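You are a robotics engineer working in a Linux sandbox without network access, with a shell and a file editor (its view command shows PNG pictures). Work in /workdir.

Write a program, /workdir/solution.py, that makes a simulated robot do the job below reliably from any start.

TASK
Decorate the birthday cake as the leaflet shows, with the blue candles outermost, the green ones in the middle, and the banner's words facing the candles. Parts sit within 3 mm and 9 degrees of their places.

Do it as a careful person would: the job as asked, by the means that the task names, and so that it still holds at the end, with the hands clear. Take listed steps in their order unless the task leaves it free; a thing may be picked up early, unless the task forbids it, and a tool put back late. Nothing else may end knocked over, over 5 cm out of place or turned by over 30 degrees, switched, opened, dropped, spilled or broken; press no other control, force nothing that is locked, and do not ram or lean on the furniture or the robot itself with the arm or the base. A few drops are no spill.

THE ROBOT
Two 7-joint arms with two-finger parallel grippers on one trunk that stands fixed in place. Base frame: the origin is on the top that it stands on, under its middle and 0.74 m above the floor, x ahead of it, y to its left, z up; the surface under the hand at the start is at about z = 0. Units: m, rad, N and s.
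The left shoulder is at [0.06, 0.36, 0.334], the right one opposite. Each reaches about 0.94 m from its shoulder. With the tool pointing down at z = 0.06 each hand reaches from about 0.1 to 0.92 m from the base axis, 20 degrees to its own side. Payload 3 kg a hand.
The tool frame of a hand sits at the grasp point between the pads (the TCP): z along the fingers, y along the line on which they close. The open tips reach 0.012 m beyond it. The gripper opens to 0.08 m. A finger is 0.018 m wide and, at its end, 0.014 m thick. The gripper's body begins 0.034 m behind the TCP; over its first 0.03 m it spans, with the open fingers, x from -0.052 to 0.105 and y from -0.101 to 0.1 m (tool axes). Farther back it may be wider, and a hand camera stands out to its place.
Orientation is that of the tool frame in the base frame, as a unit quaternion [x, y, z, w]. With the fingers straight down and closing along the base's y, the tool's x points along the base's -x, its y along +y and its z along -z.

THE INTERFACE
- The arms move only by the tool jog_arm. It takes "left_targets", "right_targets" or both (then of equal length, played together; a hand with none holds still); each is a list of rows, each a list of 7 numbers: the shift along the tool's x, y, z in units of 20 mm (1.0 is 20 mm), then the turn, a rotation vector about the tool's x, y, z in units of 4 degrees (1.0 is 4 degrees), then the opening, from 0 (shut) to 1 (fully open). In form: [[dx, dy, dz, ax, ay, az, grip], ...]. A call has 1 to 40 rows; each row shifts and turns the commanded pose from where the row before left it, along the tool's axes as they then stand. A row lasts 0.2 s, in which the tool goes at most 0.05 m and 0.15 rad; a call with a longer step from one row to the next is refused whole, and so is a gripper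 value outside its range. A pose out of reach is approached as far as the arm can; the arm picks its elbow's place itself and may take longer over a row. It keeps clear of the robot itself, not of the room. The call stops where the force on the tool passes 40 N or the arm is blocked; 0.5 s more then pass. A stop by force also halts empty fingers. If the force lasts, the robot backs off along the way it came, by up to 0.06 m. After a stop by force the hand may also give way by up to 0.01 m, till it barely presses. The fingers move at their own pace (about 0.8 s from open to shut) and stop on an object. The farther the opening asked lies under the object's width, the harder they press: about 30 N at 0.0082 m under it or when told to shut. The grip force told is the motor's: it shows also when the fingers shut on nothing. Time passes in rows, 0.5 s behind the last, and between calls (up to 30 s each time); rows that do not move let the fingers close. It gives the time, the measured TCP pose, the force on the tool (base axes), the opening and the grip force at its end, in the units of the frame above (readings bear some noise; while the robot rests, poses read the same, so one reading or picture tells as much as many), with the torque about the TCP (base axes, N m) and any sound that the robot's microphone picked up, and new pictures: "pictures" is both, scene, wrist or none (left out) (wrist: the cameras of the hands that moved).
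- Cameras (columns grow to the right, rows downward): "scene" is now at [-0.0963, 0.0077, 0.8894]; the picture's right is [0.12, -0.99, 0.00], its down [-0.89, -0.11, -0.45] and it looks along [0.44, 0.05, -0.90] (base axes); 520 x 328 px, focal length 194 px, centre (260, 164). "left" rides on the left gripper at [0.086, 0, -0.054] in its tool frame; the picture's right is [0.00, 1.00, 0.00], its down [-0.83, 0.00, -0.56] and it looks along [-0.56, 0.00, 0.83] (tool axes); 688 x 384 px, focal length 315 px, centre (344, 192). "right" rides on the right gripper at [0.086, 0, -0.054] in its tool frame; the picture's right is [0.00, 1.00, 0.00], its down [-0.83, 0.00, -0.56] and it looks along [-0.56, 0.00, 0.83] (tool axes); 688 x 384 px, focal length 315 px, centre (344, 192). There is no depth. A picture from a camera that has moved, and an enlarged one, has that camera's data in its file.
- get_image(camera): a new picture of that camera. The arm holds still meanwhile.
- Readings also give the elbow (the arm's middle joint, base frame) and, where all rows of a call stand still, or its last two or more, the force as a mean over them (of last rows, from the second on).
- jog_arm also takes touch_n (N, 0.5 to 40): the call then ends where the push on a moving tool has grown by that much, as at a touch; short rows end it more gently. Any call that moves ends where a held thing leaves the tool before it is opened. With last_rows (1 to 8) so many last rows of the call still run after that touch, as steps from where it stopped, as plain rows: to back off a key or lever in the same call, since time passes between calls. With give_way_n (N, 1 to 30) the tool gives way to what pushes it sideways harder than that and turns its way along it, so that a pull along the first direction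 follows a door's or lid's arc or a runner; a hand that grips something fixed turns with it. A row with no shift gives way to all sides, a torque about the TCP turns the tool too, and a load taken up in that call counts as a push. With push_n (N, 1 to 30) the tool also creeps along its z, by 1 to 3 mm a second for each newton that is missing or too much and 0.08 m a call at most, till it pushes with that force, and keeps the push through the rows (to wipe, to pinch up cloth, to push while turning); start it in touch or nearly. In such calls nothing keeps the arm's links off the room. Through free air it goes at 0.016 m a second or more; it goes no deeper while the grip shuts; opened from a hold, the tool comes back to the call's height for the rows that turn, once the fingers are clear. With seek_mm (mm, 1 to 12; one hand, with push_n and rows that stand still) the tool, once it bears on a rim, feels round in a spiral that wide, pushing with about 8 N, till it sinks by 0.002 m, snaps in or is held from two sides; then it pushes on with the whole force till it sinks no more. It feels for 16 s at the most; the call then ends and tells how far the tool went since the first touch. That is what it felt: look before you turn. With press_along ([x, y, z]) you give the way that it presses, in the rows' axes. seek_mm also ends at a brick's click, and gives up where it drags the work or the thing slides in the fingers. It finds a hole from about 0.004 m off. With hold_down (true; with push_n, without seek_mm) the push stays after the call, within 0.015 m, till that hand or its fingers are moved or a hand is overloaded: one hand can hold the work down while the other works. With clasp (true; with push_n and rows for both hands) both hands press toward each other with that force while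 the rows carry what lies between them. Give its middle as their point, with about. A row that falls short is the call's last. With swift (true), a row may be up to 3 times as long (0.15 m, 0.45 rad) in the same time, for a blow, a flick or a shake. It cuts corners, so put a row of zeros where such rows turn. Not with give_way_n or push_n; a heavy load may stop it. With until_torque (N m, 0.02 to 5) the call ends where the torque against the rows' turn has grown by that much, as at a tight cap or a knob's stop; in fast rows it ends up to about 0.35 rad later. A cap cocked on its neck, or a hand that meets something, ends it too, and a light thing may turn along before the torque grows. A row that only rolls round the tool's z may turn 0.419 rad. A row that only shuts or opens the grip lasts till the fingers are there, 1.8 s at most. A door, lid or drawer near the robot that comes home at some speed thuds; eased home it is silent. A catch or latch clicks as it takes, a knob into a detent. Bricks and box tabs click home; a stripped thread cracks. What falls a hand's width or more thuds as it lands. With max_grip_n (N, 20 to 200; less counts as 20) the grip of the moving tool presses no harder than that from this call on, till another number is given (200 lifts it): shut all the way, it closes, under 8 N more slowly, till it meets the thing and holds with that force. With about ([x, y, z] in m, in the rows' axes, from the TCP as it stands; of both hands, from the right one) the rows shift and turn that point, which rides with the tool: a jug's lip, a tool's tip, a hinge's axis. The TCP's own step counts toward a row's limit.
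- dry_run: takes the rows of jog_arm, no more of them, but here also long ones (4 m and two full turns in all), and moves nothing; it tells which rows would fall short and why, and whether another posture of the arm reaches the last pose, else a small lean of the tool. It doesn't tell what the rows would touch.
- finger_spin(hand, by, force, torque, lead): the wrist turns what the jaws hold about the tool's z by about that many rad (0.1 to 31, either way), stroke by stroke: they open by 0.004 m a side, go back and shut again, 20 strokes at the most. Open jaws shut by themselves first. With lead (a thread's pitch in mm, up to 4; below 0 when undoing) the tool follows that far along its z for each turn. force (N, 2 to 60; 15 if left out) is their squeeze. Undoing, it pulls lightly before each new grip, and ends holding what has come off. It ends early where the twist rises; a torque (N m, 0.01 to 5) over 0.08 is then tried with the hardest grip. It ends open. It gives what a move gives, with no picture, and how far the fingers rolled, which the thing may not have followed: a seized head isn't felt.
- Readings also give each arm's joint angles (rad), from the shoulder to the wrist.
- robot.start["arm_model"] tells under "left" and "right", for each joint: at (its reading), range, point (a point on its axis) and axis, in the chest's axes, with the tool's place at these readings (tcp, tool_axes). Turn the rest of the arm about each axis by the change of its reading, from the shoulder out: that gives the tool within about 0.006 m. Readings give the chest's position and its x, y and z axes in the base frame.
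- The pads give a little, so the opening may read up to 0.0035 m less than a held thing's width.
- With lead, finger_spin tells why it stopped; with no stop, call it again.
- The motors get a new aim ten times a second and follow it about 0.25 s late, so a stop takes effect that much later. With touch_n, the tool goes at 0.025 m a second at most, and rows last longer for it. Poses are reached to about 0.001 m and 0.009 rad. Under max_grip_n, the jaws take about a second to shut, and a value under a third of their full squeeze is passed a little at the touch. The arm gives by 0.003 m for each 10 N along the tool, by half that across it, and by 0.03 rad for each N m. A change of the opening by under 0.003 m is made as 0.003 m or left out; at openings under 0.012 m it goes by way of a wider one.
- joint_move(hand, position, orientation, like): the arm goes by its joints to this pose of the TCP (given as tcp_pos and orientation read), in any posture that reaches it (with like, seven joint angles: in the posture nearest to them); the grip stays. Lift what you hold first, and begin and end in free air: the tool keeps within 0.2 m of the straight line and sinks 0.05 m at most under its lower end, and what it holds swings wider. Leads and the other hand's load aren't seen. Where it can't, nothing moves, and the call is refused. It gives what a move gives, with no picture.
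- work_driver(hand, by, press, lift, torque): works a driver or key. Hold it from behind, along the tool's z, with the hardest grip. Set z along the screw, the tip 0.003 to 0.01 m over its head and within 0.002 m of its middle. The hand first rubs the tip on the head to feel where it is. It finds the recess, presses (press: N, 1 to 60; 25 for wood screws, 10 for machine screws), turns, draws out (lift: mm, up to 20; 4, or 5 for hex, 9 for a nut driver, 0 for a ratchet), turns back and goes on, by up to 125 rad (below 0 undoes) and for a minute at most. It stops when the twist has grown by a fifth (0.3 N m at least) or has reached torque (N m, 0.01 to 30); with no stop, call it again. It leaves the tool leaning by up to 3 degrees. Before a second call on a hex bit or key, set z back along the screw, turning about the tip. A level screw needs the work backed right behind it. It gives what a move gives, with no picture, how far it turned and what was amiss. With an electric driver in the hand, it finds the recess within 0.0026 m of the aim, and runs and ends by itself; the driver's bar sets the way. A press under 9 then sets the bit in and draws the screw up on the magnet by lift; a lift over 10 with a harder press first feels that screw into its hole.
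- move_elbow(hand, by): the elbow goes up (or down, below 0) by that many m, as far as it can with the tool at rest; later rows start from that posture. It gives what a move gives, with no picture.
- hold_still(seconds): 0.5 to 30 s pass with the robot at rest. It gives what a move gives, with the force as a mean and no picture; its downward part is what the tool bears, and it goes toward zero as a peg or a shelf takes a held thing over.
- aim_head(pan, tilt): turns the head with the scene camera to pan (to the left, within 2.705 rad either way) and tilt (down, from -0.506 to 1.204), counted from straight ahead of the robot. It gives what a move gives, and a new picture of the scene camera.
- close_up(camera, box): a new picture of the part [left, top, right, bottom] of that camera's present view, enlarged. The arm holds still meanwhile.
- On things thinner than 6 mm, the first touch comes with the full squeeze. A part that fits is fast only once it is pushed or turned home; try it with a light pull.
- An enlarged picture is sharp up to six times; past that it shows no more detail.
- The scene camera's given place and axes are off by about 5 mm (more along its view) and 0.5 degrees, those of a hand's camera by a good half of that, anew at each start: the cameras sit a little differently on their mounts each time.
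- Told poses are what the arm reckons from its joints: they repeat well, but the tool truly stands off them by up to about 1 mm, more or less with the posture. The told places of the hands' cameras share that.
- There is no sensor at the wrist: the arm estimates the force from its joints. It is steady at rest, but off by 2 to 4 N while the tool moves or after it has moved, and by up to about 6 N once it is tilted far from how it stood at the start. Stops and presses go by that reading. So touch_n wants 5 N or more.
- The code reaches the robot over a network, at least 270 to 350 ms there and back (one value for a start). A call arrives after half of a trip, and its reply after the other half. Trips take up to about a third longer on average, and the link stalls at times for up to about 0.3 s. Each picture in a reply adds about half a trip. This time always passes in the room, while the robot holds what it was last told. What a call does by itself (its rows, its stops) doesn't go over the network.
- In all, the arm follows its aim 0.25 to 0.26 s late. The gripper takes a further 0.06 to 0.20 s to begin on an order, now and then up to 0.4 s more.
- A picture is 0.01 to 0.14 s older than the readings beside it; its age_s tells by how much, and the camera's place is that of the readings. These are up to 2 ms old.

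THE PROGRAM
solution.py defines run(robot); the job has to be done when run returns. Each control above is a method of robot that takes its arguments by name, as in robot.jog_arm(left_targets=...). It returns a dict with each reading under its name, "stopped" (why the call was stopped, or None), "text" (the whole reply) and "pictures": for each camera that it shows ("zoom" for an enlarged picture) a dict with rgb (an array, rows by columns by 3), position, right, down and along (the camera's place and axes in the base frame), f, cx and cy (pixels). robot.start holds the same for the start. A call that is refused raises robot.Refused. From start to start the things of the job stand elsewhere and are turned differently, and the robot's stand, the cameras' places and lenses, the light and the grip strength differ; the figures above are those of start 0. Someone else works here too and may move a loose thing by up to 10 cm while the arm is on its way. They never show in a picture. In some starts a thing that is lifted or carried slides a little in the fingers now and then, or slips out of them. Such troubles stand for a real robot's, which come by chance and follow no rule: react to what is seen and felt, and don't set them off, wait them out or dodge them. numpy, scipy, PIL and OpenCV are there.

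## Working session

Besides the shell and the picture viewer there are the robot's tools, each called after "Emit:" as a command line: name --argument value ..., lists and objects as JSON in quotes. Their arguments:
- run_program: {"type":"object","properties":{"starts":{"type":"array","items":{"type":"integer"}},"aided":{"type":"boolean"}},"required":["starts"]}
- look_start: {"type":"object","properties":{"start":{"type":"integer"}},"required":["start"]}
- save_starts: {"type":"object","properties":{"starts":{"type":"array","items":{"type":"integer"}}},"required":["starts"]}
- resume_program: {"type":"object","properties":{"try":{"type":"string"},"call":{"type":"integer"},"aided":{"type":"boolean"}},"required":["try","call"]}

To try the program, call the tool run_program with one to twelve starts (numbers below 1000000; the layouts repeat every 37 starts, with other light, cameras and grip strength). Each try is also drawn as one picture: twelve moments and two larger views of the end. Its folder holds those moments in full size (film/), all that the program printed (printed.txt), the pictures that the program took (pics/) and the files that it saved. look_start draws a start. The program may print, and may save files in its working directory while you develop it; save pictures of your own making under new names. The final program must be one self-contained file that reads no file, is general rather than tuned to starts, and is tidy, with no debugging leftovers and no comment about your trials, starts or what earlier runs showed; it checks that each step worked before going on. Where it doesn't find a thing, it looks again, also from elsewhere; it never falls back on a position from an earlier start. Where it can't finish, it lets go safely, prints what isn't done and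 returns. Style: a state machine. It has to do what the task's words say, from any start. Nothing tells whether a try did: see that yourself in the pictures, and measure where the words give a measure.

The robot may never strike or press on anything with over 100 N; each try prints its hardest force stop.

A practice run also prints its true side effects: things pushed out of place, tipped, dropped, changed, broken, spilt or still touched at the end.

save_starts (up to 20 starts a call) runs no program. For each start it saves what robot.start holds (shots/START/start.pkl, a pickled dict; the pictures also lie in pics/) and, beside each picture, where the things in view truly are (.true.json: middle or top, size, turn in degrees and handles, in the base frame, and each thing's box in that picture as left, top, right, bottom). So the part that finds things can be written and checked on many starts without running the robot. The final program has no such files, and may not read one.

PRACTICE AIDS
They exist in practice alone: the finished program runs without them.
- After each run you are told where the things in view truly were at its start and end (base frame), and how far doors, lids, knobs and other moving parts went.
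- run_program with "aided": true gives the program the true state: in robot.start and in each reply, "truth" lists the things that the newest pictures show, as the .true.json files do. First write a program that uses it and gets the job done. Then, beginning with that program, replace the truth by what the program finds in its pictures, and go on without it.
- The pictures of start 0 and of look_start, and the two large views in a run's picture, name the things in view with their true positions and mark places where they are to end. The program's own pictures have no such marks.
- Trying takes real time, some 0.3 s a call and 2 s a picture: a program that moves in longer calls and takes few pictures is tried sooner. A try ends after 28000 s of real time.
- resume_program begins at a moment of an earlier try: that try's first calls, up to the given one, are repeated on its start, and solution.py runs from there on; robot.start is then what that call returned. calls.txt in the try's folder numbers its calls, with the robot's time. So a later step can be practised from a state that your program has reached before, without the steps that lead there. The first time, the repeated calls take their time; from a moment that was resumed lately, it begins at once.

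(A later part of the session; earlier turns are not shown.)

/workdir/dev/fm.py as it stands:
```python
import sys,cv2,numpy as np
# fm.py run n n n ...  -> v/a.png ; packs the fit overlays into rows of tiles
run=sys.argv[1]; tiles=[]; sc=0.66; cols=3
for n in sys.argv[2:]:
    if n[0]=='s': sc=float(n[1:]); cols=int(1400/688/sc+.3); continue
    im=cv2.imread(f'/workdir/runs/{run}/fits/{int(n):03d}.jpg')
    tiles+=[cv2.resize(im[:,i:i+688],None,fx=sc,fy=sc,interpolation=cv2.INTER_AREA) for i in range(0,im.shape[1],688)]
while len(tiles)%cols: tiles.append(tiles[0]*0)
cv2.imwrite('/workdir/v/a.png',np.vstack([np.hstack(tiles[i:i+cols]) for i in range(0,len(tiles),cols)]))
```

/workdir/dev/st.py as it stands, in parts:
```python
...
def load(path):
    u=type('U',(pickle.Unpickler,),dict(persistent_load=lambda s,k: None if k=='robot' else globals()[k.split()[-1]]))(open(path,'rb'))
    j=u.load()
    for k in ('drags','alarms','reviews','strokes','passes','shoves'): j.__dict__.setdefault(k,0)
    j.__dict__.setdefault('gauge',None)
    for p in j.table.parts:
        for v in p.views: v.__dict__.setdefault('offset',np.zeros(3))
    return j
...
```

```bash
cd /workdir; for s in 39 42 43 44 51 53; do echo "--- $s"; awk '/== review/{f=1} f&&/^==/&&!/review/{f=0} f' runs/018_start$s/log.txt | grep -E "fit#|left its" | awk '{print $1,$4,$5,$6,$7,$8}' | awk '{split($3,a,"="); q=a[2]; if ($3!~/q=/ || q<0.75) print}' | head -24; done; sed -n '/^class Fit/,/^def /p' src/e_fit.py; grep -n "LEAST_OUTLINE =\|SURE_FIT =" src/*.py
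```

```text
--- 39
fit#256 q=0.70 sup=[0.7] seen=[80] strain=0.5 d=[0.
fit#257 q=0.68 sup=[0.68] seen=[88] strain=0.2 d=[
fit#258 q=0.72 sup=[0.72] seen=[88] strain=0.5 d=[
fit#259 q=0.66 sup=[0.66] seen=[111] strain=2.4 d=[-0.6
fit#260 q=0.58 sup=[0.58] seen=[56] strain=0.8 d=[-0.3
fit#261 q=0.79 sup=[0.79] seen=[139] strain=1.7 d=[-0.8
fit#262 q=0.66 sup=[0.66] seen=[133] strain=1.0 d=[-0.1
fit#263 q=0.69 sup=[0.69] seen=[127] strain=1.0 d=[
fit#266 holder q=0.63 sup=[0.63] seen=[35] strain=0.6
fit#267 holder q=0.65 sup=[0.65] seen=[35] strain=0.7
fit#270 q=0.73 sup=[0.73] seen=[88] strain=0.4 d=[-0.4
fit#271 q=0.72 sup=[0.72] seen=[92] strain=0.3 d=[-0.
fit#272 q=0.77 sup=[0.77] seen=[82] strain=1.1 d=[
fit#273 q=0.73 sup=[0.73] seen=[104] strain=0.6 d=[-0.4
fit#274 q=0.78 sup=[0.78] seen=[105] strain=0.7 d=[-0.4
fit#275 q=0.79 sup=[0.79] seen=[107] strain=1.0 d=[
--- 42
fit#315 q=0.74 sup=[0.74] seen=[93] strain=0.4 d=[
fit#316 q=0.73 sup=[0.73] seen=[93] strain=0.3 d=[
fit#317 q=0.77 sup=[0.77] seen=[91] strain=0.3 d=[-0.
fit#318 q=0.62 sup=[0.62] seen=[101] strain=3.8 d=[
fit#319 q=0.67 sup=[0.67] seen=[120] strain=0.5 d=[
fit#320 q=0.84 sup=[0.84] seen=[288] strain=2.5 d=[-2.8
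fit#321 q=0.74 sup=[0.74] seen=[147] strain=2.9 d=[
fit#322 q=0.66 sup=[0.66] seen=[136] strain=1.8 d=[-0.4
fit#323 holder q=0.66 sup=[0.66] seen=[58] strain=1.8
fit#329 q=0.82 sup=[0.82] seen=[94] strain=1.5 d=[
fit#330 q=0.74 sup=[0.74] seen=[82] strain=1.0 d=[
fit#331 q=0.84 sup=[0.84] seen=[83] strain=1.1 d=[
fit#332 q=0.77 sup=[0.77] seen=[77] strain=1.3 d=[
fit#333 q=0.78 sup=[0.78] seen=[76] strain=0.9 d=[-0.1
fit#334 q=0.82 sup=[0.82] seen=[76] strain=1.3 d=[
--- 43
fit#354 q=0.77 sup=[0.77] seen=[48] strain=1.9 d=[-0.3
fit#355 q=0.82 sup=[0.82] seen=[31] strain=1.4 d=[-0.1
fit#356 q=0.92 sup=[0.92] seen=[29] strain=1.2 d=[-0.2
fit#357 q=0.69 sup=[0.69] seen=[86] strain=1.5 d=[-0.9
fit#358 q=0.57 sup=[0.57] seen=[77] strain=2.2 d=[-0.7
fit#359 q=0.80 sup=[0.8] seen=[304] strain=3.8 d=[-1.3
fit#360 q=0.61 sup=[0.61] seen=[127] strain=1.9 d=[-0.3
fit#361 q=0.65 sup=[0.65] seen=[144] strain=2.8 d=[-0.9
fit#362 holder q=0.00 sup=[0.0] seen=[10] strain=0.0
fit#363 holder q=0.52 sup=[0.52] seen=[52] strain=1.3
fit#364 holder q=0.62 sup=[0.62] seen=[72] strain=1.9
fit#365 holder q=0.58 sup=[0.58] seen=[75] strain=2.2
fit#366 holder q=0.69 sup=[0.69] seen=[75] strain=1.5
fit#367 holder q=0.31 sup=[0.31] seen=[48] strain=1.5
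fit#368 q=0.58 sup=[0.58] seen=[26] strain=0.6 d=[-0.2
fit#369 q=0.74 sup=[0.74] seen=[91] strain=0.9 d=[-0.6
fit#370 q=0.81 sup=[0.81] seen=[96] strain=1.0 d=[-0.1
fit#371 q=0.69 sup=[0.69] seen=[101] strain=1.7 d=[-0.2
fit#372 q=0.86 sup=[0.86] seen=[99] strain=1.4 d=[-0.3
fit#373 q=0.76 sup=[0.76] seen=[87] strain=0.8 d=[-0.3
fit#374 q=0.71 sup=[0.71] seen=[91] strain=0.7 d=[-0.1
fit#375 q=0.89 sup=[0.89] seen=[52] strain=0.5 d=[-0.1
fit#377 holder q=0.65 sup=[0.65] seen=[69] strain=2.2
fit#378 q=0.78 sup=[0.78] seen=[114] strain=0.7 d=[-0.4
--- 44
fit#258 q=0.75 sup=[0.75] seen=[90] strain=1.0 d=[-0.1
fit#259 q=0.68 sup=[0.68] seen=[91] strain=0.6 d=[0.
fit#260 q=0.80 sup=[0.8] seen=[89] strain=0.6 d=[0.
fit#261 q=0.86 sup=[0.86] seen=[64] strain=3.3 d=[-0.3
fit#262 q=0.58 sup=[0.58] seen=[71] strain=0.3 d=[-0.2
fit#263 q=0.89 sup=[0.89] seen=[187] strain=1.7 d=[-0.8
fit#264 q=0.71 sup=[0.71] seen=[145] strain=0.9 d=[
fit#265 q=0.62 sup=[0.62] seen=[133] strain=0.8 d=[
fit#266 holder q=0.69 sup=[0.69] seen=[73] strain=0.7
fit#267 holder q=0.73 sup=[0.73] seen=[73] strain=0.6
fit#268 holder q=0.73 sup=[0.73] seen=[72] strain=0.7
fit#270 holder q=0.71 sup=[0.71] seen=[72] strain=0.7
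fit#271 holder q=0.72 sup=[0.72] seen=[72] strain=1.3
fit#272 q=0.61 sup=[0.61] seen=[99] strain=0.7 d=[
fit#273 q=0.82 sup=[0.82] seen=[96] strain=0.6 d=[
fit#274 q=0.82 sup=[0.82] seen=[91] strain=0.5 d=[-0.
fit#275 q=0.80 sup=[0.8] seen=[80] strain=0.7 d=[
fit#276 q=0.68 sup=[0.68] seen=[77] strain=0.6 d=[-0.1
fit#277 q=0.83 sup=[0.83] seen=[64] strain=0.7 d=[
--- 51
fit#256 q=0.67 sup=[0.67] seen=[90] strain=1.0 d=[0.1
fit#257 q=0.90 sup=[0.9] seen=[32] strain=1.1 d=[-0.1
fit#258 q=0.73 sup=[0.73] seen=[91] strain=0.4 d=[0.
fit#259 q=0.58 sup=[0.58] seen=[107] strain=0.8 d=[-0.
fit#260 q=0.56 sup=[0.56] seen=[121] strain=1.8 d=[1.4
fit#261 q=0.76 sup=[0.76] seen=[216] strain=2.7 d=[-1.8
fit#262 q=0.59 sup=[0.59] seen=[122] strain=2.3 d=[0.6
fit#263 q=0.40 sup=[0.4] seen=[133] strain=3.8 d=[0.1
fit#264 holder q=0.54 sup=[0.54] seen=[57] strain=1.0
fit#267 holder q=0.47 sup=[0.47] seen=[31] strain=0.7
fit#270 q=0.85 sup=[0.85] seen=[107] strain=0.6 d=[-0.1
fit#271 q=0.66 sup=[0.66] seen=[103] strain=0.2 d=[-0.2
fit#272 q=0.86 sup=[0.86] seen=[104] strain=0.5 d=[-0.3
fit#273 q=0.71 sup=[0.71] seen=[80] strain=0.4 d=[-0.1
fit#274 q=0.88 sup=[0.88] seen=[98] strain=0.3 d=[-0.
fit#275 q=0.86 sup=[0.86] seen=[94] strain=0.7 d=[-0.5
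fit#276 q=0.66 sup=[0.66] seen=[89] strain=1.0 d=[-0.
fit#277 q=0.30 sup=[0.3] seen=[162] strain=5.0 d=[
fit#279 q=0.18 sup=[0.18] seen=[120] strain=2.2 d=[
fit#280 q=0.41 sup=[0.41] seen=[142] strain=3.5 d=[0.6
fit#281 q=0.19 sup=[0.19] seen=[118] strain=2.0 d=[
the at (60, 48) mm has
--- 53
fit#244 q=0.66 sup=[0.66] seen=[69] strain=0.3 d=[-0.
fit#245 q=0.67 sup=[0.67] seen=[48] strain=0.4 d=[-0.1
fit#246 q=0.68 sup=[0.68] seen=[87] strain=0.1 d=[
fit#247 q=0.60 sup=[0.6] seen=[139] strain=0.3 d=[-0.3
fit#248 q=0.66 sup=[0.66] seen=[160] strain=2.2 d=[0.1
fit#249 q=0.83 sup=[0.83] seen=[162] strain=1.0 d=[-0.2
fit#250 q=0.62 sup=[0.62] seen=[123] strain=0.7 d=[
fit#251 q=0.69 sup=[0.69] seen=[124] strain=1.1 d=[
fit#252 holder q=0.64 sup=[0.64] seen=[33] strain=0.5
fit#253 holder q=0.64 sup=[0.64] seen=[67] strain=0.4
fit#254 holder q=0.68 sup=[0.68] seen=[38] strain=0.8
fit#255 holder q=0.20 sup=[0.2] seen=[15] strain=1.0
fit#256 holder q=0.63 sup=[0.63] seen=[60] strain=0.6
fit#258 q=0.67 sup=[0.67] seen=[92] strain=0.3 d=[-0.3
fit#259 q=0.84 sup=[0.84] seen=[117] strain=0.5 d=[-0.3
fit#260 q=0.86 sup=[0.86] seen=[114] strain=0.9 d=[-0.2
fit#261 q=0.56 sup=[0.56] seen=[77] strain=2.3 d=[-0.9
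fit#262 q=0.82 sup=[0.82] seen=[115] strain=0.7 d=[-0.1
fit#263 q=0.90 sup=[0.9] seen=[111] strain=0.4 d=[
class Fit:
    pose: Pose
    support: np.ndarray  # for each view, the share of the outline that lies on edges
    seen: np.ndarray  # for each view, the visible outline's length in millimetres
    shifts: np.ndarray  # for each view, how far the shape lay off in the picture, in pixels
    strain: float  # the distance from the expected pose, in units of the freedom

    @property
    def quality(self):
        return np.dot(self.support, self.seen) / max(sum(self.seen), 1e-6)

    def borne_out(self, length=LEAST_OUTLINE):
        """Which of the views bear the fit out, along at least so many millimetres."""
        return (self.support > GOOD_FIT) & (self.seen > length)

    @property
    def evidence(self):
        """Grows with the length of outline that is borne out, and shrinks with what is not."""
        return (self.quality - CHANCE_SUPPORT) * sum(self.seen) - 0.3 * self.strain ** 2


def search_pose(shape, pose, freedom, views, rng, count, blurs=(1.8, 1.3, 0.9, 0.6, 0.45)):
src/e_fit.py:151:SURE_FIT = 0.62
src/e_fit.py:152:LEAST_OUTLINE = 40  # millimetres of a part's outline that a view has to show for a measurement
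```

```bash
cd /workdir; python dev/fm.py runs/018_start51 s0.9 263 277 279 280 2>&1 | tail -1; sed -n 140,260p src/e_fit.py
```

```text
AttributeError: 'NoneType' object has no attribute 'shape'
        self.pivot = pivot
        self.twists = np.array([[*v, 0, 0, 0] for v in shifts] + [[0, 0, 0, *v] for v in turns])

    def apply(self, pose, amounts):
        twist = amounts @ self.twists
        spin = rotation(twist[..., 3:])
        return Pose(self.pivot + twist[..., :3] + spin @ (pose.p - self.pivot), spin @ pose.R)


CHANCE_SUPPORT = 0.4
GOOD_FIT = 0.5
SURE_FIT = 0.62
LEAST_OUTLINE = 40  # millimetres of a part's outline that a view has to show for a measurement


@dataclass
class Fit:
    pose: Pose
    support: np.ndarray  # for each view, the share of the outline that lies on edges
    seen: np.ndarray  # for each view, the visible outline's length in millimetres
    shifts: np.ndarray  # for each view, how far the shape lay off in the picture, in pixels
    strain: float  # the distance from the expected pose, in units of the freedom

    @property
    def quality(self):
        return np.dot(self.support, self.seen) / max(sum(self.seen), 1e-6)

    def borne_out(self, length=LEAST_OUTLINE):
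        """Which of the views bear the fit out, along at least so many millimetres."""
        return (self.support > GOOD_FIT) & (self.seen > length)

    @property
    def evidence(self):
        """Grows with the length of outline that is borne out, and shrinks with what is not."""
        return (self.quality - CHANCE_SUPPORT) * sum(self.seen) - 0.3 * self.strain ** 2


def search_pose(shape, pose, freedom, views, rng, count, blurs=(1.8, 1.3, 0.9, 0.6, 0.45)):
    """The amounts of the freedom, and the shifts of the views, that lay the outline closest to edges."""
    ways = len(freedom.twists)
    middle = pose.at(*shape.middle)
    best = np.zeros((1, ways + 2 * len(views)))
    spread = np.eye(best.shape[1])
    for blur in MM * np.array(blurs):
        trials = best[rng.integers(len(best), size=count)] + rng.normal(size=(count, len(spread))) @ spread
        trials[:len(best)] = best
        poses = freedom.apply(pose, trials[:, :ways])
        score = -0.8 * dot(trials, trials)
        for i, view in enumerate(views):
            outline, scale = shape.outline(poses[0], view), view.scale_at(middle)
            every = slice(None, None, len(outline.points) // 110 + 1)
            shifts = trials[:, None, ways + 2 * i:ways + 2 * i + 2] * view.doubt * scale
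            pixels = np.rint(view.project(poses.to_world(outline.points[every])) + shifts).astype(int)
            u, v = np.moveaxis(np.clip(pixels, 0, view.size - 1), -1, 0)
            bins = np.rint(np.arctan2(*outline.normals[every].T[::-1]) / np.pi * EDGE_BINS).astype(int) % EDGE_BINS
            width = np.maximum(np.hypot(blur, outline.slack[every]) * scale, 1.5)
            near = 1 / (1 + (view.edge_distance[bins, v, u] / width) ** 2)
            score += (near - CHANCE_SUPPORT) @ outline.lengths[every] * every.step
        best = trials[np.argsort(-score)[:count // 40]]
        spread = 0.5 * (best - best.mean(0)) / np.sqrt(len(best))
        spread = np.linalg.cholesky(spread.T @ spread + 0.03 ** 2 * np.eye(best.shape[1])).T
        count = max(count // 2, 600)
    return best[0], score.max()


def edge_offsets(view, pixels, normals, width):
    """How far along its normal each outline point lies from the likeliest edge; NaN without one."""
    steps = np.arange(-np.ceil(3 * width.max()) - 1, np.ceil(3 * width.max()) + 2)
    tensor = view.sample(view.tensor, pixels[:, None] + steps[:, None] * normals[:, None])
    nx, ny = normals.T[..., None]
    across = np.maximum(tensor[..., 0] * nx * nx + 2 * tensor[..., 1] * nx * ny + tensor[..., 2] * ny * ny, 1e-6)
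    strength = np.sqrt(across)
    before, here, after = strength[:, :-2], strength[:, 1:-1], strength[:, 2:]
    is_edge = (here > before) & (here >= after) & (here > 3.8)
    is_edge &= (across > 0.7 * (tensor[..., 0] + tensor[..., 2]))[:, 1:-1]
    offsets = steps[1:-1] + 0.5 * (before - after) / np.minimum(before - 2 * here + after, -1e-6)
    merit = np.where(is_edge, np.log(np.minimum(here, 40)) - 0.5 * (offsets / width[:, None]) ** 2, -np.inf)
    choice = np.arange(len(pixels)), merit.argmax(1)
    return np.where(is_edge[choice], offsets[choice], np.nan)


def fit_pose(shape, pose, freedom, views, rng, count=1200):
    """The pose, within the freedom, at which the shape's outline follows the edges in the views."""
    ways = len(freedom.twists)
    middle = pose.at(*shape.middle)
    scales = np.array([view.scale_at(middle) for view in views])
    steps = scales * [view.doubt for view in views]
    amounts, _ = search_pose(shape, pose, freedom, views, rng, count)
    for blur in MM * np.array([0.8, 0.6, 0.4, 0.3, 0.2, 0.2]):
        poses = freedom.apply(pose, amounts[:ways] + 1e-3 * np.eye(ways + 1, ways, -1))
        shifts = amounts[ways:].reshape(-1, 2) * steps[:, None]
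        normal, pull = np.eye(len(amounts)), -amounts
        support, seen = np.zeros((2, len(views)))
        for i, view in enumerate(views):
            outline = shape.outline(poses[0], view)
            if not len(outline.points):
                continue
            pixels = view.project(poses.to_world(outline.points))
            width = np.maximum(np.hypot(blur, outline.slack) * scales[i], 1.0)
            offsets = edge_offsets(view, pixels[0] + shifts[i], outline.normals, width)
            trust = np.nan_to_num(np.maximum(1 - (offsets / (3 * width)) ** 2, 0) ** 2)
            slopes = np.zeros((len(offsets), len(amounts)))
            slopes[:, :ways] = dot(pixels[1:] - pixels[0], outline.normals).T / 1e-3
            slopes[:, ways + 2 * i:ways + 2 * i + 2] = outline.normals * steps[i]
            weighted = slopes.T * trust * outline.lengths / ((2 + 12 * outline.slack / MM) * width ** 2)
            normal, pull = normal + weighted @ slopes, pull + weighted @ np.nan_to_num(offsets)
            seen[i] = outline.lengths.sum()
            support[i] = trust @ outline.lengths / seen[i]
        amounts = amounts + np.linalg.solve(normal, pull)
    shifts = amounts[ways:].reshape(-1, 2) * steps[:, None]
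    return Fit(freedom.apply(pose, amounts[:ways]), support, seen, shifts, norm(amounts))


def best_fits(shape, seeds, views, rng, most=5):
    """The fits from the likeliest of many seeds, each a pose with its freedom; the best comes first."""
    scores = [search_pose(shape, *seed, views, rng, 600, (1.8, 1.2))[1] for seed in seeds]
    fits = [fit_pose(shape, *seeds[i], views, rng) for i in np.argsort(scores)[::-1][:most]]
    return sorted(fits, key=lambda fit: -fit.evidence)


@dataclass
```

View /workdir/v/a.png

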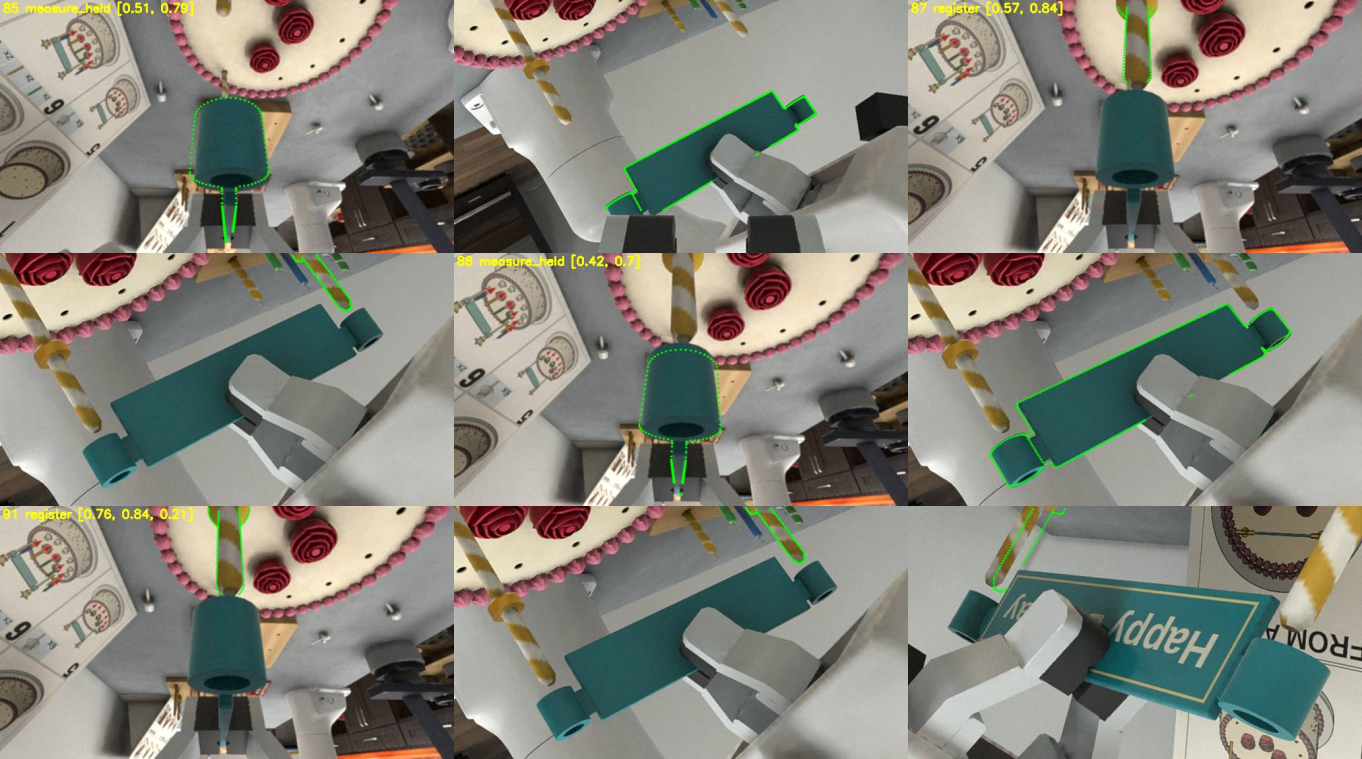

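```bash
cd /workdir; cat dev/fm.py; python dev/fm.py 018_start51 s0.9 263 277 279 280 2>&1 | tail -1
```

```text
import sys,cv2,numpy as np
# fm.py run n n n ...  -> v/a.png ; packs the fit overlays into rows of tiles
run=sys.argv[1]; tiles=[]; sc=0.66; cols=3
for n in sys.argv[2:]:
    if n[0]=='s': sc=float(n[1:]); cols=int(1400/688/sc+.3); continue
    im=cv2.imread(f'/workdir/runs/{run}/fits/{int(n):03d}.jpg')
    tiles+=[cv2.resize(im[:,i:i+688],None,fx=sc,fy=sc,interpolation=cv2.INTER_AREA) for i in range(0,im.shape[1],688)]
while len(tiles)%cols: tiles.append(tiles[0]*0)
cv2.imwrite('/workdir/v/a.png',np.vstack([np.hstack(tiles[i:i+cols]) for i in range(0,len(tiles),cols)]))
```

View /workdir/v/a.png

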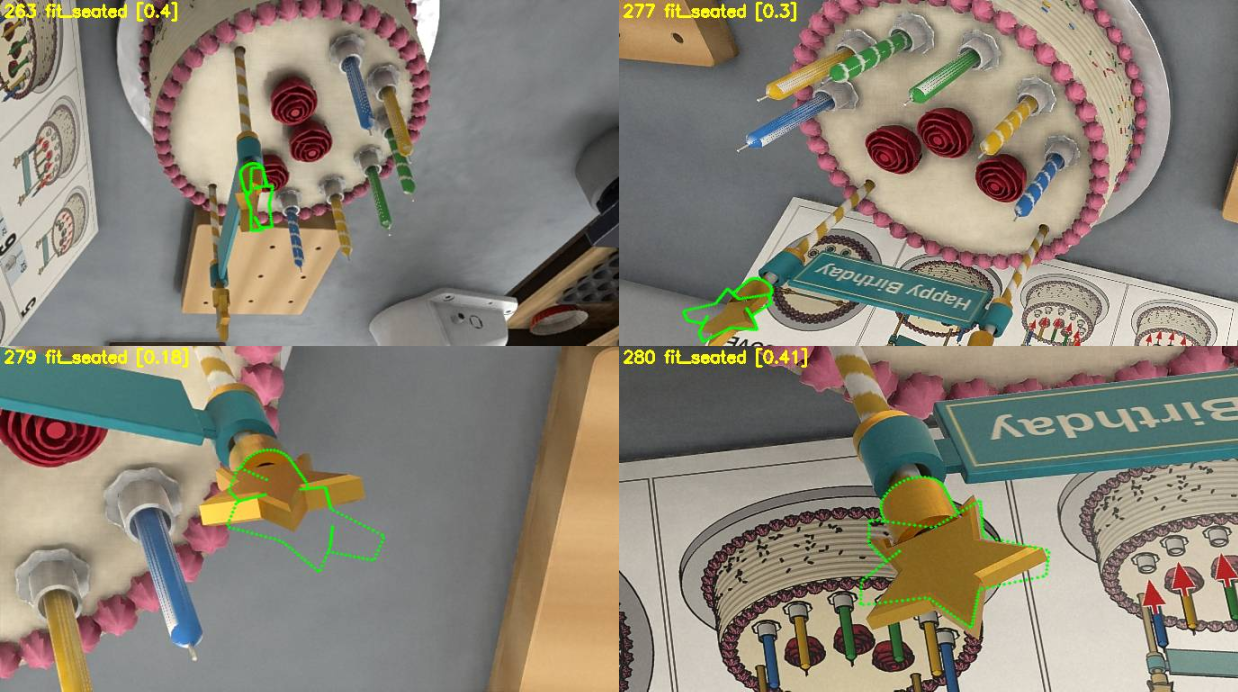

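```bash
cd /workdir; grep -n "truth.*gold star" runs/018_start51/log.txt | cut -c1-400; ls runs/018_start51 | head -20; ls runs/018_start51/pics | tail -5; tail -40 runs/018_start51/printed.txt | cut -c1-300
```

```text
432:  truth [('gold star', [446.0, -132.0, 205.0], 1, 90.0)] mine [ 444.4 -131.   203.5]
calls.txt
film
film.png
fits
log.txt
pics
printed.txt
solution.py
states
987_right.png
989_right.json
989_right.png
991_left.json
991_left.png
done 19 t=2021 real=5135 cpu=604 ['264:the seat of the teal banner at (0, 48) mm is not to be made out', '871:no camera gets a view', '871:no camera gets a view', '882:no camera gets a view', '890:a part is not to be found', '904:no camera gets a view', '906:no camera gets a view', '909:a part is no
```

```bash
cd /workdir; grep -n "gold star" runs/018_start51/log.txt | cut -c1-200 | head; awk 'NR>=400 && NR<=470' runs/018_start51/log.txt | cut -c1-200; cat runs/018_start51/pics/985*json 2>/dev/null | head -c 600
```

```text
432:  truth [('gold star', [446.0, -132.0, 205.0], 1, 90.0)] mine [ 444.4 -131.   203.5]
    [316] move right [ 432.8 -404.3  156.3] dq=0.05 open=16.5 
    [317] jog right n=1 d=[0. 0. 0.] g=16.0 open=16.5 F=[ 1.7 -0.4 -2. ] 
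  fit#114 refit_board board q=0.96 sup=[0.96] seen=[386] strain=1.1 d=[1.3 2.4 0. ] rot=0.1 at=[ 360.2 -387.2   12. ] tilt=0.0
  fit#115 measure_part star q=0.73 sup=[0.73] seen=[124] strain=0.6 d=[0.1 0.6 0.1] rot=0.7 at=[ 434.3 -401.2   48.1] tilt=0.5
    [320] jog right n=2 d=[ 2.1  1.8 49.9] g=16.0 open=16.5 F=[ 0.6 -0.2 -0.2] 
  fit#116 measure_part star q=0.74 sup=[0.73, 0.76] seen=[124, 129] strain=0.7 d=[0.  0.  0.2] rot=0.1 at=[ 434.3 -401.2   48.3] tilt=0.5
    [322] jog right n=10 d=[ 1.  -0.4 50. ] g=16.0 open=16.5 F=[ 1.1  0.5 -2.2] 
    [323] jog right n=1 d=[0. 0. 0.] g=0.0 open=5.8 F=[ 1.1  0.4 -2. ] 
    [324] jog right n=8 d=[  0.7   0.8 -80. ] g=0.0 open=5.8 F=[ 1.9  0.3 -3.3] 
== carry call=324 t=720 real=1815 cpu=222 pics=137 seat=the yellow star at (60, 48) mm
  fit#117 measure_held star q=0.74 sup=[0.74] seen=[65] strain=0.5 d=[0.  0.1 0.6] rot=1.3 at=[ 433.7 -401.6  129. ] tilt=1.2
== align call=325 t=720 real=1818 cpu=222 pics=138 seat=the yellow star at (60, 48) mm
  reach right w=6 lean=2 cost=0.1 at=[ 448.6 -132.5  215.5] z=[-0.01, -0.01, -1.0]
    [326] move left [418.7 561.9 479.1] dq=0.01 open=15.7 
    [327] move right [ 448.6 -132.5  295.5] dq=0.02 open=5.8 
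    [328] move left [591.6 186.2 308.3] dq=0.01 open=15.7 
    [329] move left [538.7   2.  233.3] dq=0.01 open=15.7 
  fit#118 register post q=0.66 sup=[0.55, 0.73] seen=[74, 122] strain=2.0 d=[-1.2  0.5  0.2] rot=0.4 at=[ 445.8 -129.   123. ] tilt=1.1
  fit#119 measure_held star q=0.69 sup=[0.66, 0.82] seen=[70, 17] strain=1.4 d=[-0.3  0.7 -0.8] rot=2.2 at=[ 448.3 -131.   287.7] tilt=0.8
    [334] jog right n=5 d=[-0.3  3.4 65.7] g=0.0 open=5.8 F=[-0.3  0.4 -1.6] 
  fit#120 register post q=0.68 sup=[0.74, 0.63] seen=[48, 59] strain=1.6 d=[0.1 0.3 0. ] rot=0.0 at=[ 445.9 -128.7  123. ] tilt=1.2
  fit#121 measure_held star q=0.65 sup=[0.7, 0.62] seen=[64, 90] strain=2.2 d=[-0.2  0.1 -0.5] rot=2.3 at=[ 445.1 -130.1  221.2] tilt=0.2
== insert call=336 t=740 real=1886 cpu=225 pics=144 seat=the yellow star at (60, 48) mm
    [337] jog right n=1 d=[ 0.5 -0.2  1.7] g=0.0 open=5.8 F=[ 0.3  0.  -1.2] 
    [338] jog right n=1 d=[ 0.  -0.3  0.2] g=0.0 open=5.8 F=[ 0.5  0.5 -1.4] 
    [339] jog right n=7 d=[-0.  -0.1  6.7] g=0.0 open=5.8 F=[ 1.   0.6 -1.7] 
    [340] jog right n=2 d=[0.3 0.1 3.7] g=0.0 open=5.8 F=[ 1.5  0.8 -1.6] 
    [341] jog right n=1 d=[0. 0. 0.] g=16.0 open=15.9 F=[ 1.5  0.9 -1.8] 
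    [342] jog right n=4 d=[ -0.1   0.  -50. ] g=16.0 open=15.9 F=[ 0.6  0.3 -2.9] 
== check call=342 t=751 real=1911 cpu=225 pics=144 seat=the yellow star at (60, 48) mm
  fit#122 fit_seated star q=0.70 sup=[0.74, 0.67] seen=[129, 151] strain=2.1 d=[-1.   0.2 -3.5] rot=0.0 at=[ 444.4 -131.   203.5] tilt=0.8
the yellow star at (60, 48) mm is in place
  truth [('gold star', [446.0, -132.0, 205.0], 1, 90.0)] mine [ 444.4 -131.   203.5]
== choose call=344 t=751 real=1915 cpu=226 pics=146 seat=the yellow star at (60, 48) mm
== plan call=344 t=751 real=1919 cpu=229 pics=146 seat=the white candle holder at (-68.6, -18.4) mm
== approach call=344 t=751 real=1929 cpu=233 pics=146 seat=the white candle holder at (-68.6, -18.4) mm
  reach right w=4 lean=114 cost=5.3 at=[228.7 201.2  19.9] z=[-0.02, 0.04, -1.0]
    [345] move right [364.9 -68.6 403. ] dq=0.00 open=15.9 
    [346] move right [270.5 153.  125.5] dq=0.01 open=15.9 
    [347] jog right n=4 d=[-60.5  11.3   7.7] g=16.0 open=15.9 F=[ 1.7 -0.9 -2.3] 
    [348] jog right n=1 d=[0. 0. 0.] g=16.0 open=15.9 F=[ 1.8 -0.9 -2.3] 
  stay wood 15 1.00
  fit#123 refit_board board q=0.98 sup=[0.98] seen=[232] strain=0.8 d=[ 1.3 -1.8 -0.1] rot=0.0 at=[356.3 203.9  14.9] tilt=0.0
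  fit#124 measure_part candle holder q=0.91 sup=[0.91, 0.92] seen=[105, 124] strain=0.7 d=[ 0.3 -0.3  0.1] rot=0.7 at=[224.4 208.8  13.4] tilt=110.9
    [351] jog right n=2 d=[ 3.2  0.  50.6] g=16.0 open=15.9 F=[ 1.  -0.9 -0.9] 
  fit#125 measure_part candle holder q=0.90 sup=[0.91, 0.86, 0.91] seen=[105, 94, 124] strain=1.0 d=[0.1 0.  0.3] rot=0.2 at=[224.4 209.   13.4] tilt=110.6
    [353] jog right n=10 d=[ 0.6  0.2 49.9] g=16.0 open=15.9 F=[ 1.5  0.9 -1.3] 
    [354] jog right n=1 d=[0. 0. 0.] g=0.0 open=2.9 F=[ 1.9  0.8 -1.4] 
    [355] jog right n=8 d=[ -5.   -0.5 -79.8] g=0.0 open=2.9 F=[ 2.5 -1.7 -1. ] 
== carry call=355 t=780 real=1973 cpu=235 pics=149 seat=the white candle holder at (-68.6, -18.4) mm
== hand_over call=356 t=780 real=1975 cpu=235 pics=150 seat=the white candle holder at (-68.6, -18.4) mm
    [357] jog left n=1 d=[0. 0. 0.] g=24.0 open=23.8 F=[-0.4  1.5  0.5] 
    [358] move left [595.4 231.5 357. ] dq=0.01 open=23.8 
    [359] move left [460.5 553.5 461.1] dq=0.04 open=23.8 
    [360] jog right n=4 d=[ 66.  -17.8 -27.4] g=0.0 open=2.9 F=[ 0.7  0.8 -2.2] 
    [361] move right [387.  149.5 411.6] dq=0.01 open=2.9 
    [362] move right [489.6  49.  238.6] dq=0.00 open=2.9 
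    [363] move left [516.5 146.7 270.2] dq=0.03 open=23.8 
  fit#126 measure_held candle holder q=0.92 sup=[0.92, 1.0] seen=[79, 4] strain=1.0 d=[-0.9  0.9  0.1] rot=0.0 at=[487.5  61.1 242.9] tilt=60.0
    [366] jog left n=3 d=[-1.9 -0.7 45.5] g=24.0 open=23.8 F=[-3.5  1.9  2. ] 
  fit#127 measure_held candle holder q=0.84 sup=[0.84, 0.97] seen=[78, 4] strain=0.6 d=[ 0.3 -0.8  0. ] rot=0.0 at=[487.8  60.3 242.9] tilt=59.7
    [369] jog left n=7 d=[ 0.5  0.2 30.1] g=24.0 open=23.8 F=[-1.8  1.1  1.3] 
    [370] jog left n=1 d=[0. 0. 0.] g=0.0 open=12.5 F=[-3.1  3.9  2. ] 
    [371] jog right n=1 d=[0. 0. 0.] g=16.0 open=15.9 F=[ 2.2 -0.6 -0.9] 
    [372] jog right n=4 d=[ -0.1   0.  -50. ] g=16.0 open=15.9 F=[ 0.6  1.3 -1.4] 
== carry call=372 t=812 real=2052 cpu=240 pics=154 seat=the white candle holder at (-68.6, -18.4) mm
  fit#128 measure_held candle holder q=0.95 sup=[0.95] seen=[72] strain=0.4 d=[-0.1 -0.4 -0. ] rot=0.0 at=[487.4  59.6 242.5] tilt=60.4
== align call=373 t=812 real=2055 cpu=240 pics=155 seat=the white candle holder at (-68.6, -18.4) mm
  reach left w=14 lean=21 cost=0.9 at=[380.5  -0.5 107.4] z=[0.18, -0.31, -0.94]
    [374] move left [429.  189.8 120.2] dq=0.02 open=12.5 
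    [375] move left [422.  101.7 159.5] dq=0.01 open=12.5 
{"position": [0.4053, -0.3071, 0.4849], "right": [-0.1244, 0.9777, -0.1689], "down": [0.9799, 0.1478, 0.1338], "along": [0.1558, -0.1488, -0.9765], "f": 1888.6, "cx": -1342.0, "cy": -96.0, "age_s": 0.091}
```

```bash
cd /workdir; cat > dev/track.py <<'E'
import sys,json,glob,cv2,numpy as np
# track.py RUN x y z(mm) from to [half size mm]  -> v/a.png
run=sys.argv[1]; P=np.array(list(map(float,sys.argv[2:5])))/1e3; a,b=int(sys.argv[5]),int(sys.argv[6]); H=float(sys.argv[7])/1e3 if len(sys.argv)>7 else .035
tiles=[]
for f in sorted(glob.glob(f'runs/{run}/pics/*.json'),key=lambda f:int(f.split('/')[-1].split('_')[0])):
    n=int(f.split('/')[-1].split('_')[0])
    if not a<=n<=b or 'true' in f: continue
    c=json.load(open(f)); d=P-c['position']; z=d@c['along']
    if z<.03: continue
    u=c['cx']+c['f']*(d@c['right'])/z; v=c['cy']+c['f']*(d@c['down'])/z
    im=cv2.imread(f[:-5]+'.png')
    if im is None or not(10<u<im.shape[1]-10 and 10<v<im.shape[0]-10): continue
    s=c['f']*H/z
    if s<25: continue
    t=cv2.warpAffine(im,np.array([[70/s,0,70-u*70/s],[0,70/s,70-v*70/s]]),(140,140))
    cv2.putText(t,f.split('/')[-1][:-5],(2,12),0,.4,(0,255,255),1); tiles.append(t)
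tiles=tiles[::len(tiles)//50+1]
while len(tiles)%10: tiles.append(tiles[0]*0)
cv2.imwrite('v/a.png',np.vstack([np.hstack(tiles[i:i+10]) for i in range(0,len(tiles),10)]))
E
python dev/track.py 018_start51 446 -132 205 340 875
```

```text
(no output)
```

View /workdir/v/a.png

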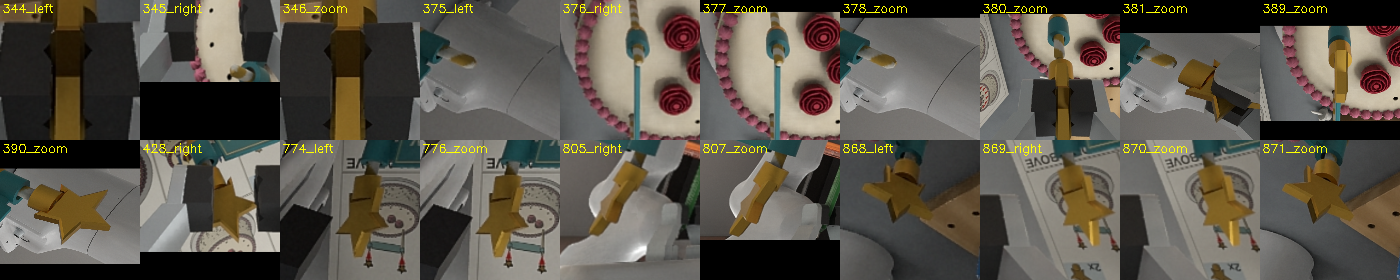

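```bash
cd /workdir; cat dev/st.py; sed -n 1,135p src/e_fit.py | grep -n "class \|def \|^    [a-z_]*:" ; grep -n "def picture" -A22 src/d_body.py
```

```text
exec(open('/workdir/dev/lib.py').read())
View.__getstate__=lambda s:s.__dict__
def load(path):
    u=type('U',(pickle.Unpickler,),dict(persistent_load=lambda s,k: None if k=='robot' else globals()[k.split()[-1]]))(open(path,'rb'))
    j=u.load()
    for k in ('drags','alarms','reviews','strokes','passes','shoves'): j.__dict__.setdefault(k,0)
    j.__dict__.setdefault('gauge',None)
    for p in j.table.parts:
        for v in p.views: v.__dict__.setdefault('offset',np.zeros(3))
    return j
def why(space,hand,tools,opening,stations=None):
    st=stations or stations_of(tools)
    for i in range(len(st[0].p)):
        S=[s[[i]] for s in st]; hc=[round(space.hand_clearance(s,opening)[0]/MM,1) for s in S]; best=None
        for tw in TWISTS:
            q=np.array([joints_for(hand,s,tw)[0] for s in S]); jr=np.nan_to_num(joint_room(q),nan=-9)
            ac=space.arm_gaps(hand,np.nan_to_num(q),opening).min(0)
            sc=min(jr.min()-JOINT_ROOM,(ac.min()-.005)*5)
            if best is None or sc>best[0]: best=(sc,round(tw/DEG),jr.round(2).tolist(),(ac/MM).round().tolist(),q[jr.argmin()].round(1).tolist())
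        print(hand,i,hc,best[1:])
3:class Solid:
6:    def __init__(self, corners, slack=0.0):
13:    def edge_samples(self, step):
25:    def depths(self, points):
28:    def hides(self, points, eye, margin):
38:def lathe(*profile, at=(0, 0), slack=0.0, sides=24):
44:def block(low, high, slack=0.0):
49:class Outline:
51:    points: np.ndarray
52:    normals: np.ndarray  # in the picture
53:    lengths: np.ndarray  # in the picture, in millimetres at the shape
54:    slack: np.ndarray
57:class Shape:
58:    def __init__(self, *solids, step=MM):
65:    def edges(self):
75:    def centroid(self):
79:    def balls(self):
85:    def hides(self, points, eye, margin):
91:    def outline(self, pose, view):
104:class Thing:
105:    shape: Shape
106:    pose: Pose
109:    def middle(self):
113:    def corners(self):
116:    def hides(self, points, eye, margin):
121:class Balls:
123:    balls: np.ndarray
125:    def hides(self, points, eye, margin):
132:def hand_shape(opening, boxes=None):
206:    def picture(self, hand, box=None):
207-        if box is None:
208-            return self.view_from(hand, self.robot.get_image(camera=hand)["pictures"][hand])
209-        reply = self.robot.close_up(camera=hand, box=[int(round(v)) for v in box])
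210-        return self.view_from(hand, reply["pictures"]["zoom"])
211-
212-    def close_up(self, hand, points, margin):
213-        """An enlarged picture of the hand's camera that takes in the points and a margin round them."""
214-        view, size = View(self.camera(hand), FOCAL_LENGTH, PICTURE_SIZE / 2), PICTURE_SIZE
215-        points = np.atleast_2d(points)
216-        pixels = view.project(points)
217-        low, high = pixels.min(0), pixels.max(0)
218-        share = ((high - low + 2 * margin * view.scale_at(points.mean(0))) / size).max()
219-        half = np.clip(share, 1 / 6, 1) * size / 2
220-        middle = np.clip((low + high) / 2, half, size - half)
221-        return self.picture(hand, [*(middle - half), *(middle + half)])
222-
223-
224-def view_poses(target, eyes, rng, spread=0.7):
225-    """Tool poses that put the hand's camera at the eyes, with the target somewhere in its clear field."""
226-    count = len(eyes)
227-    ray = unit(np.stack([rng.uniform(-0.9, 0.9, count) * spread, rng.uniform(-0.6, 0.3, count) * spread,
228-                         np.ones(count)], -1))
```

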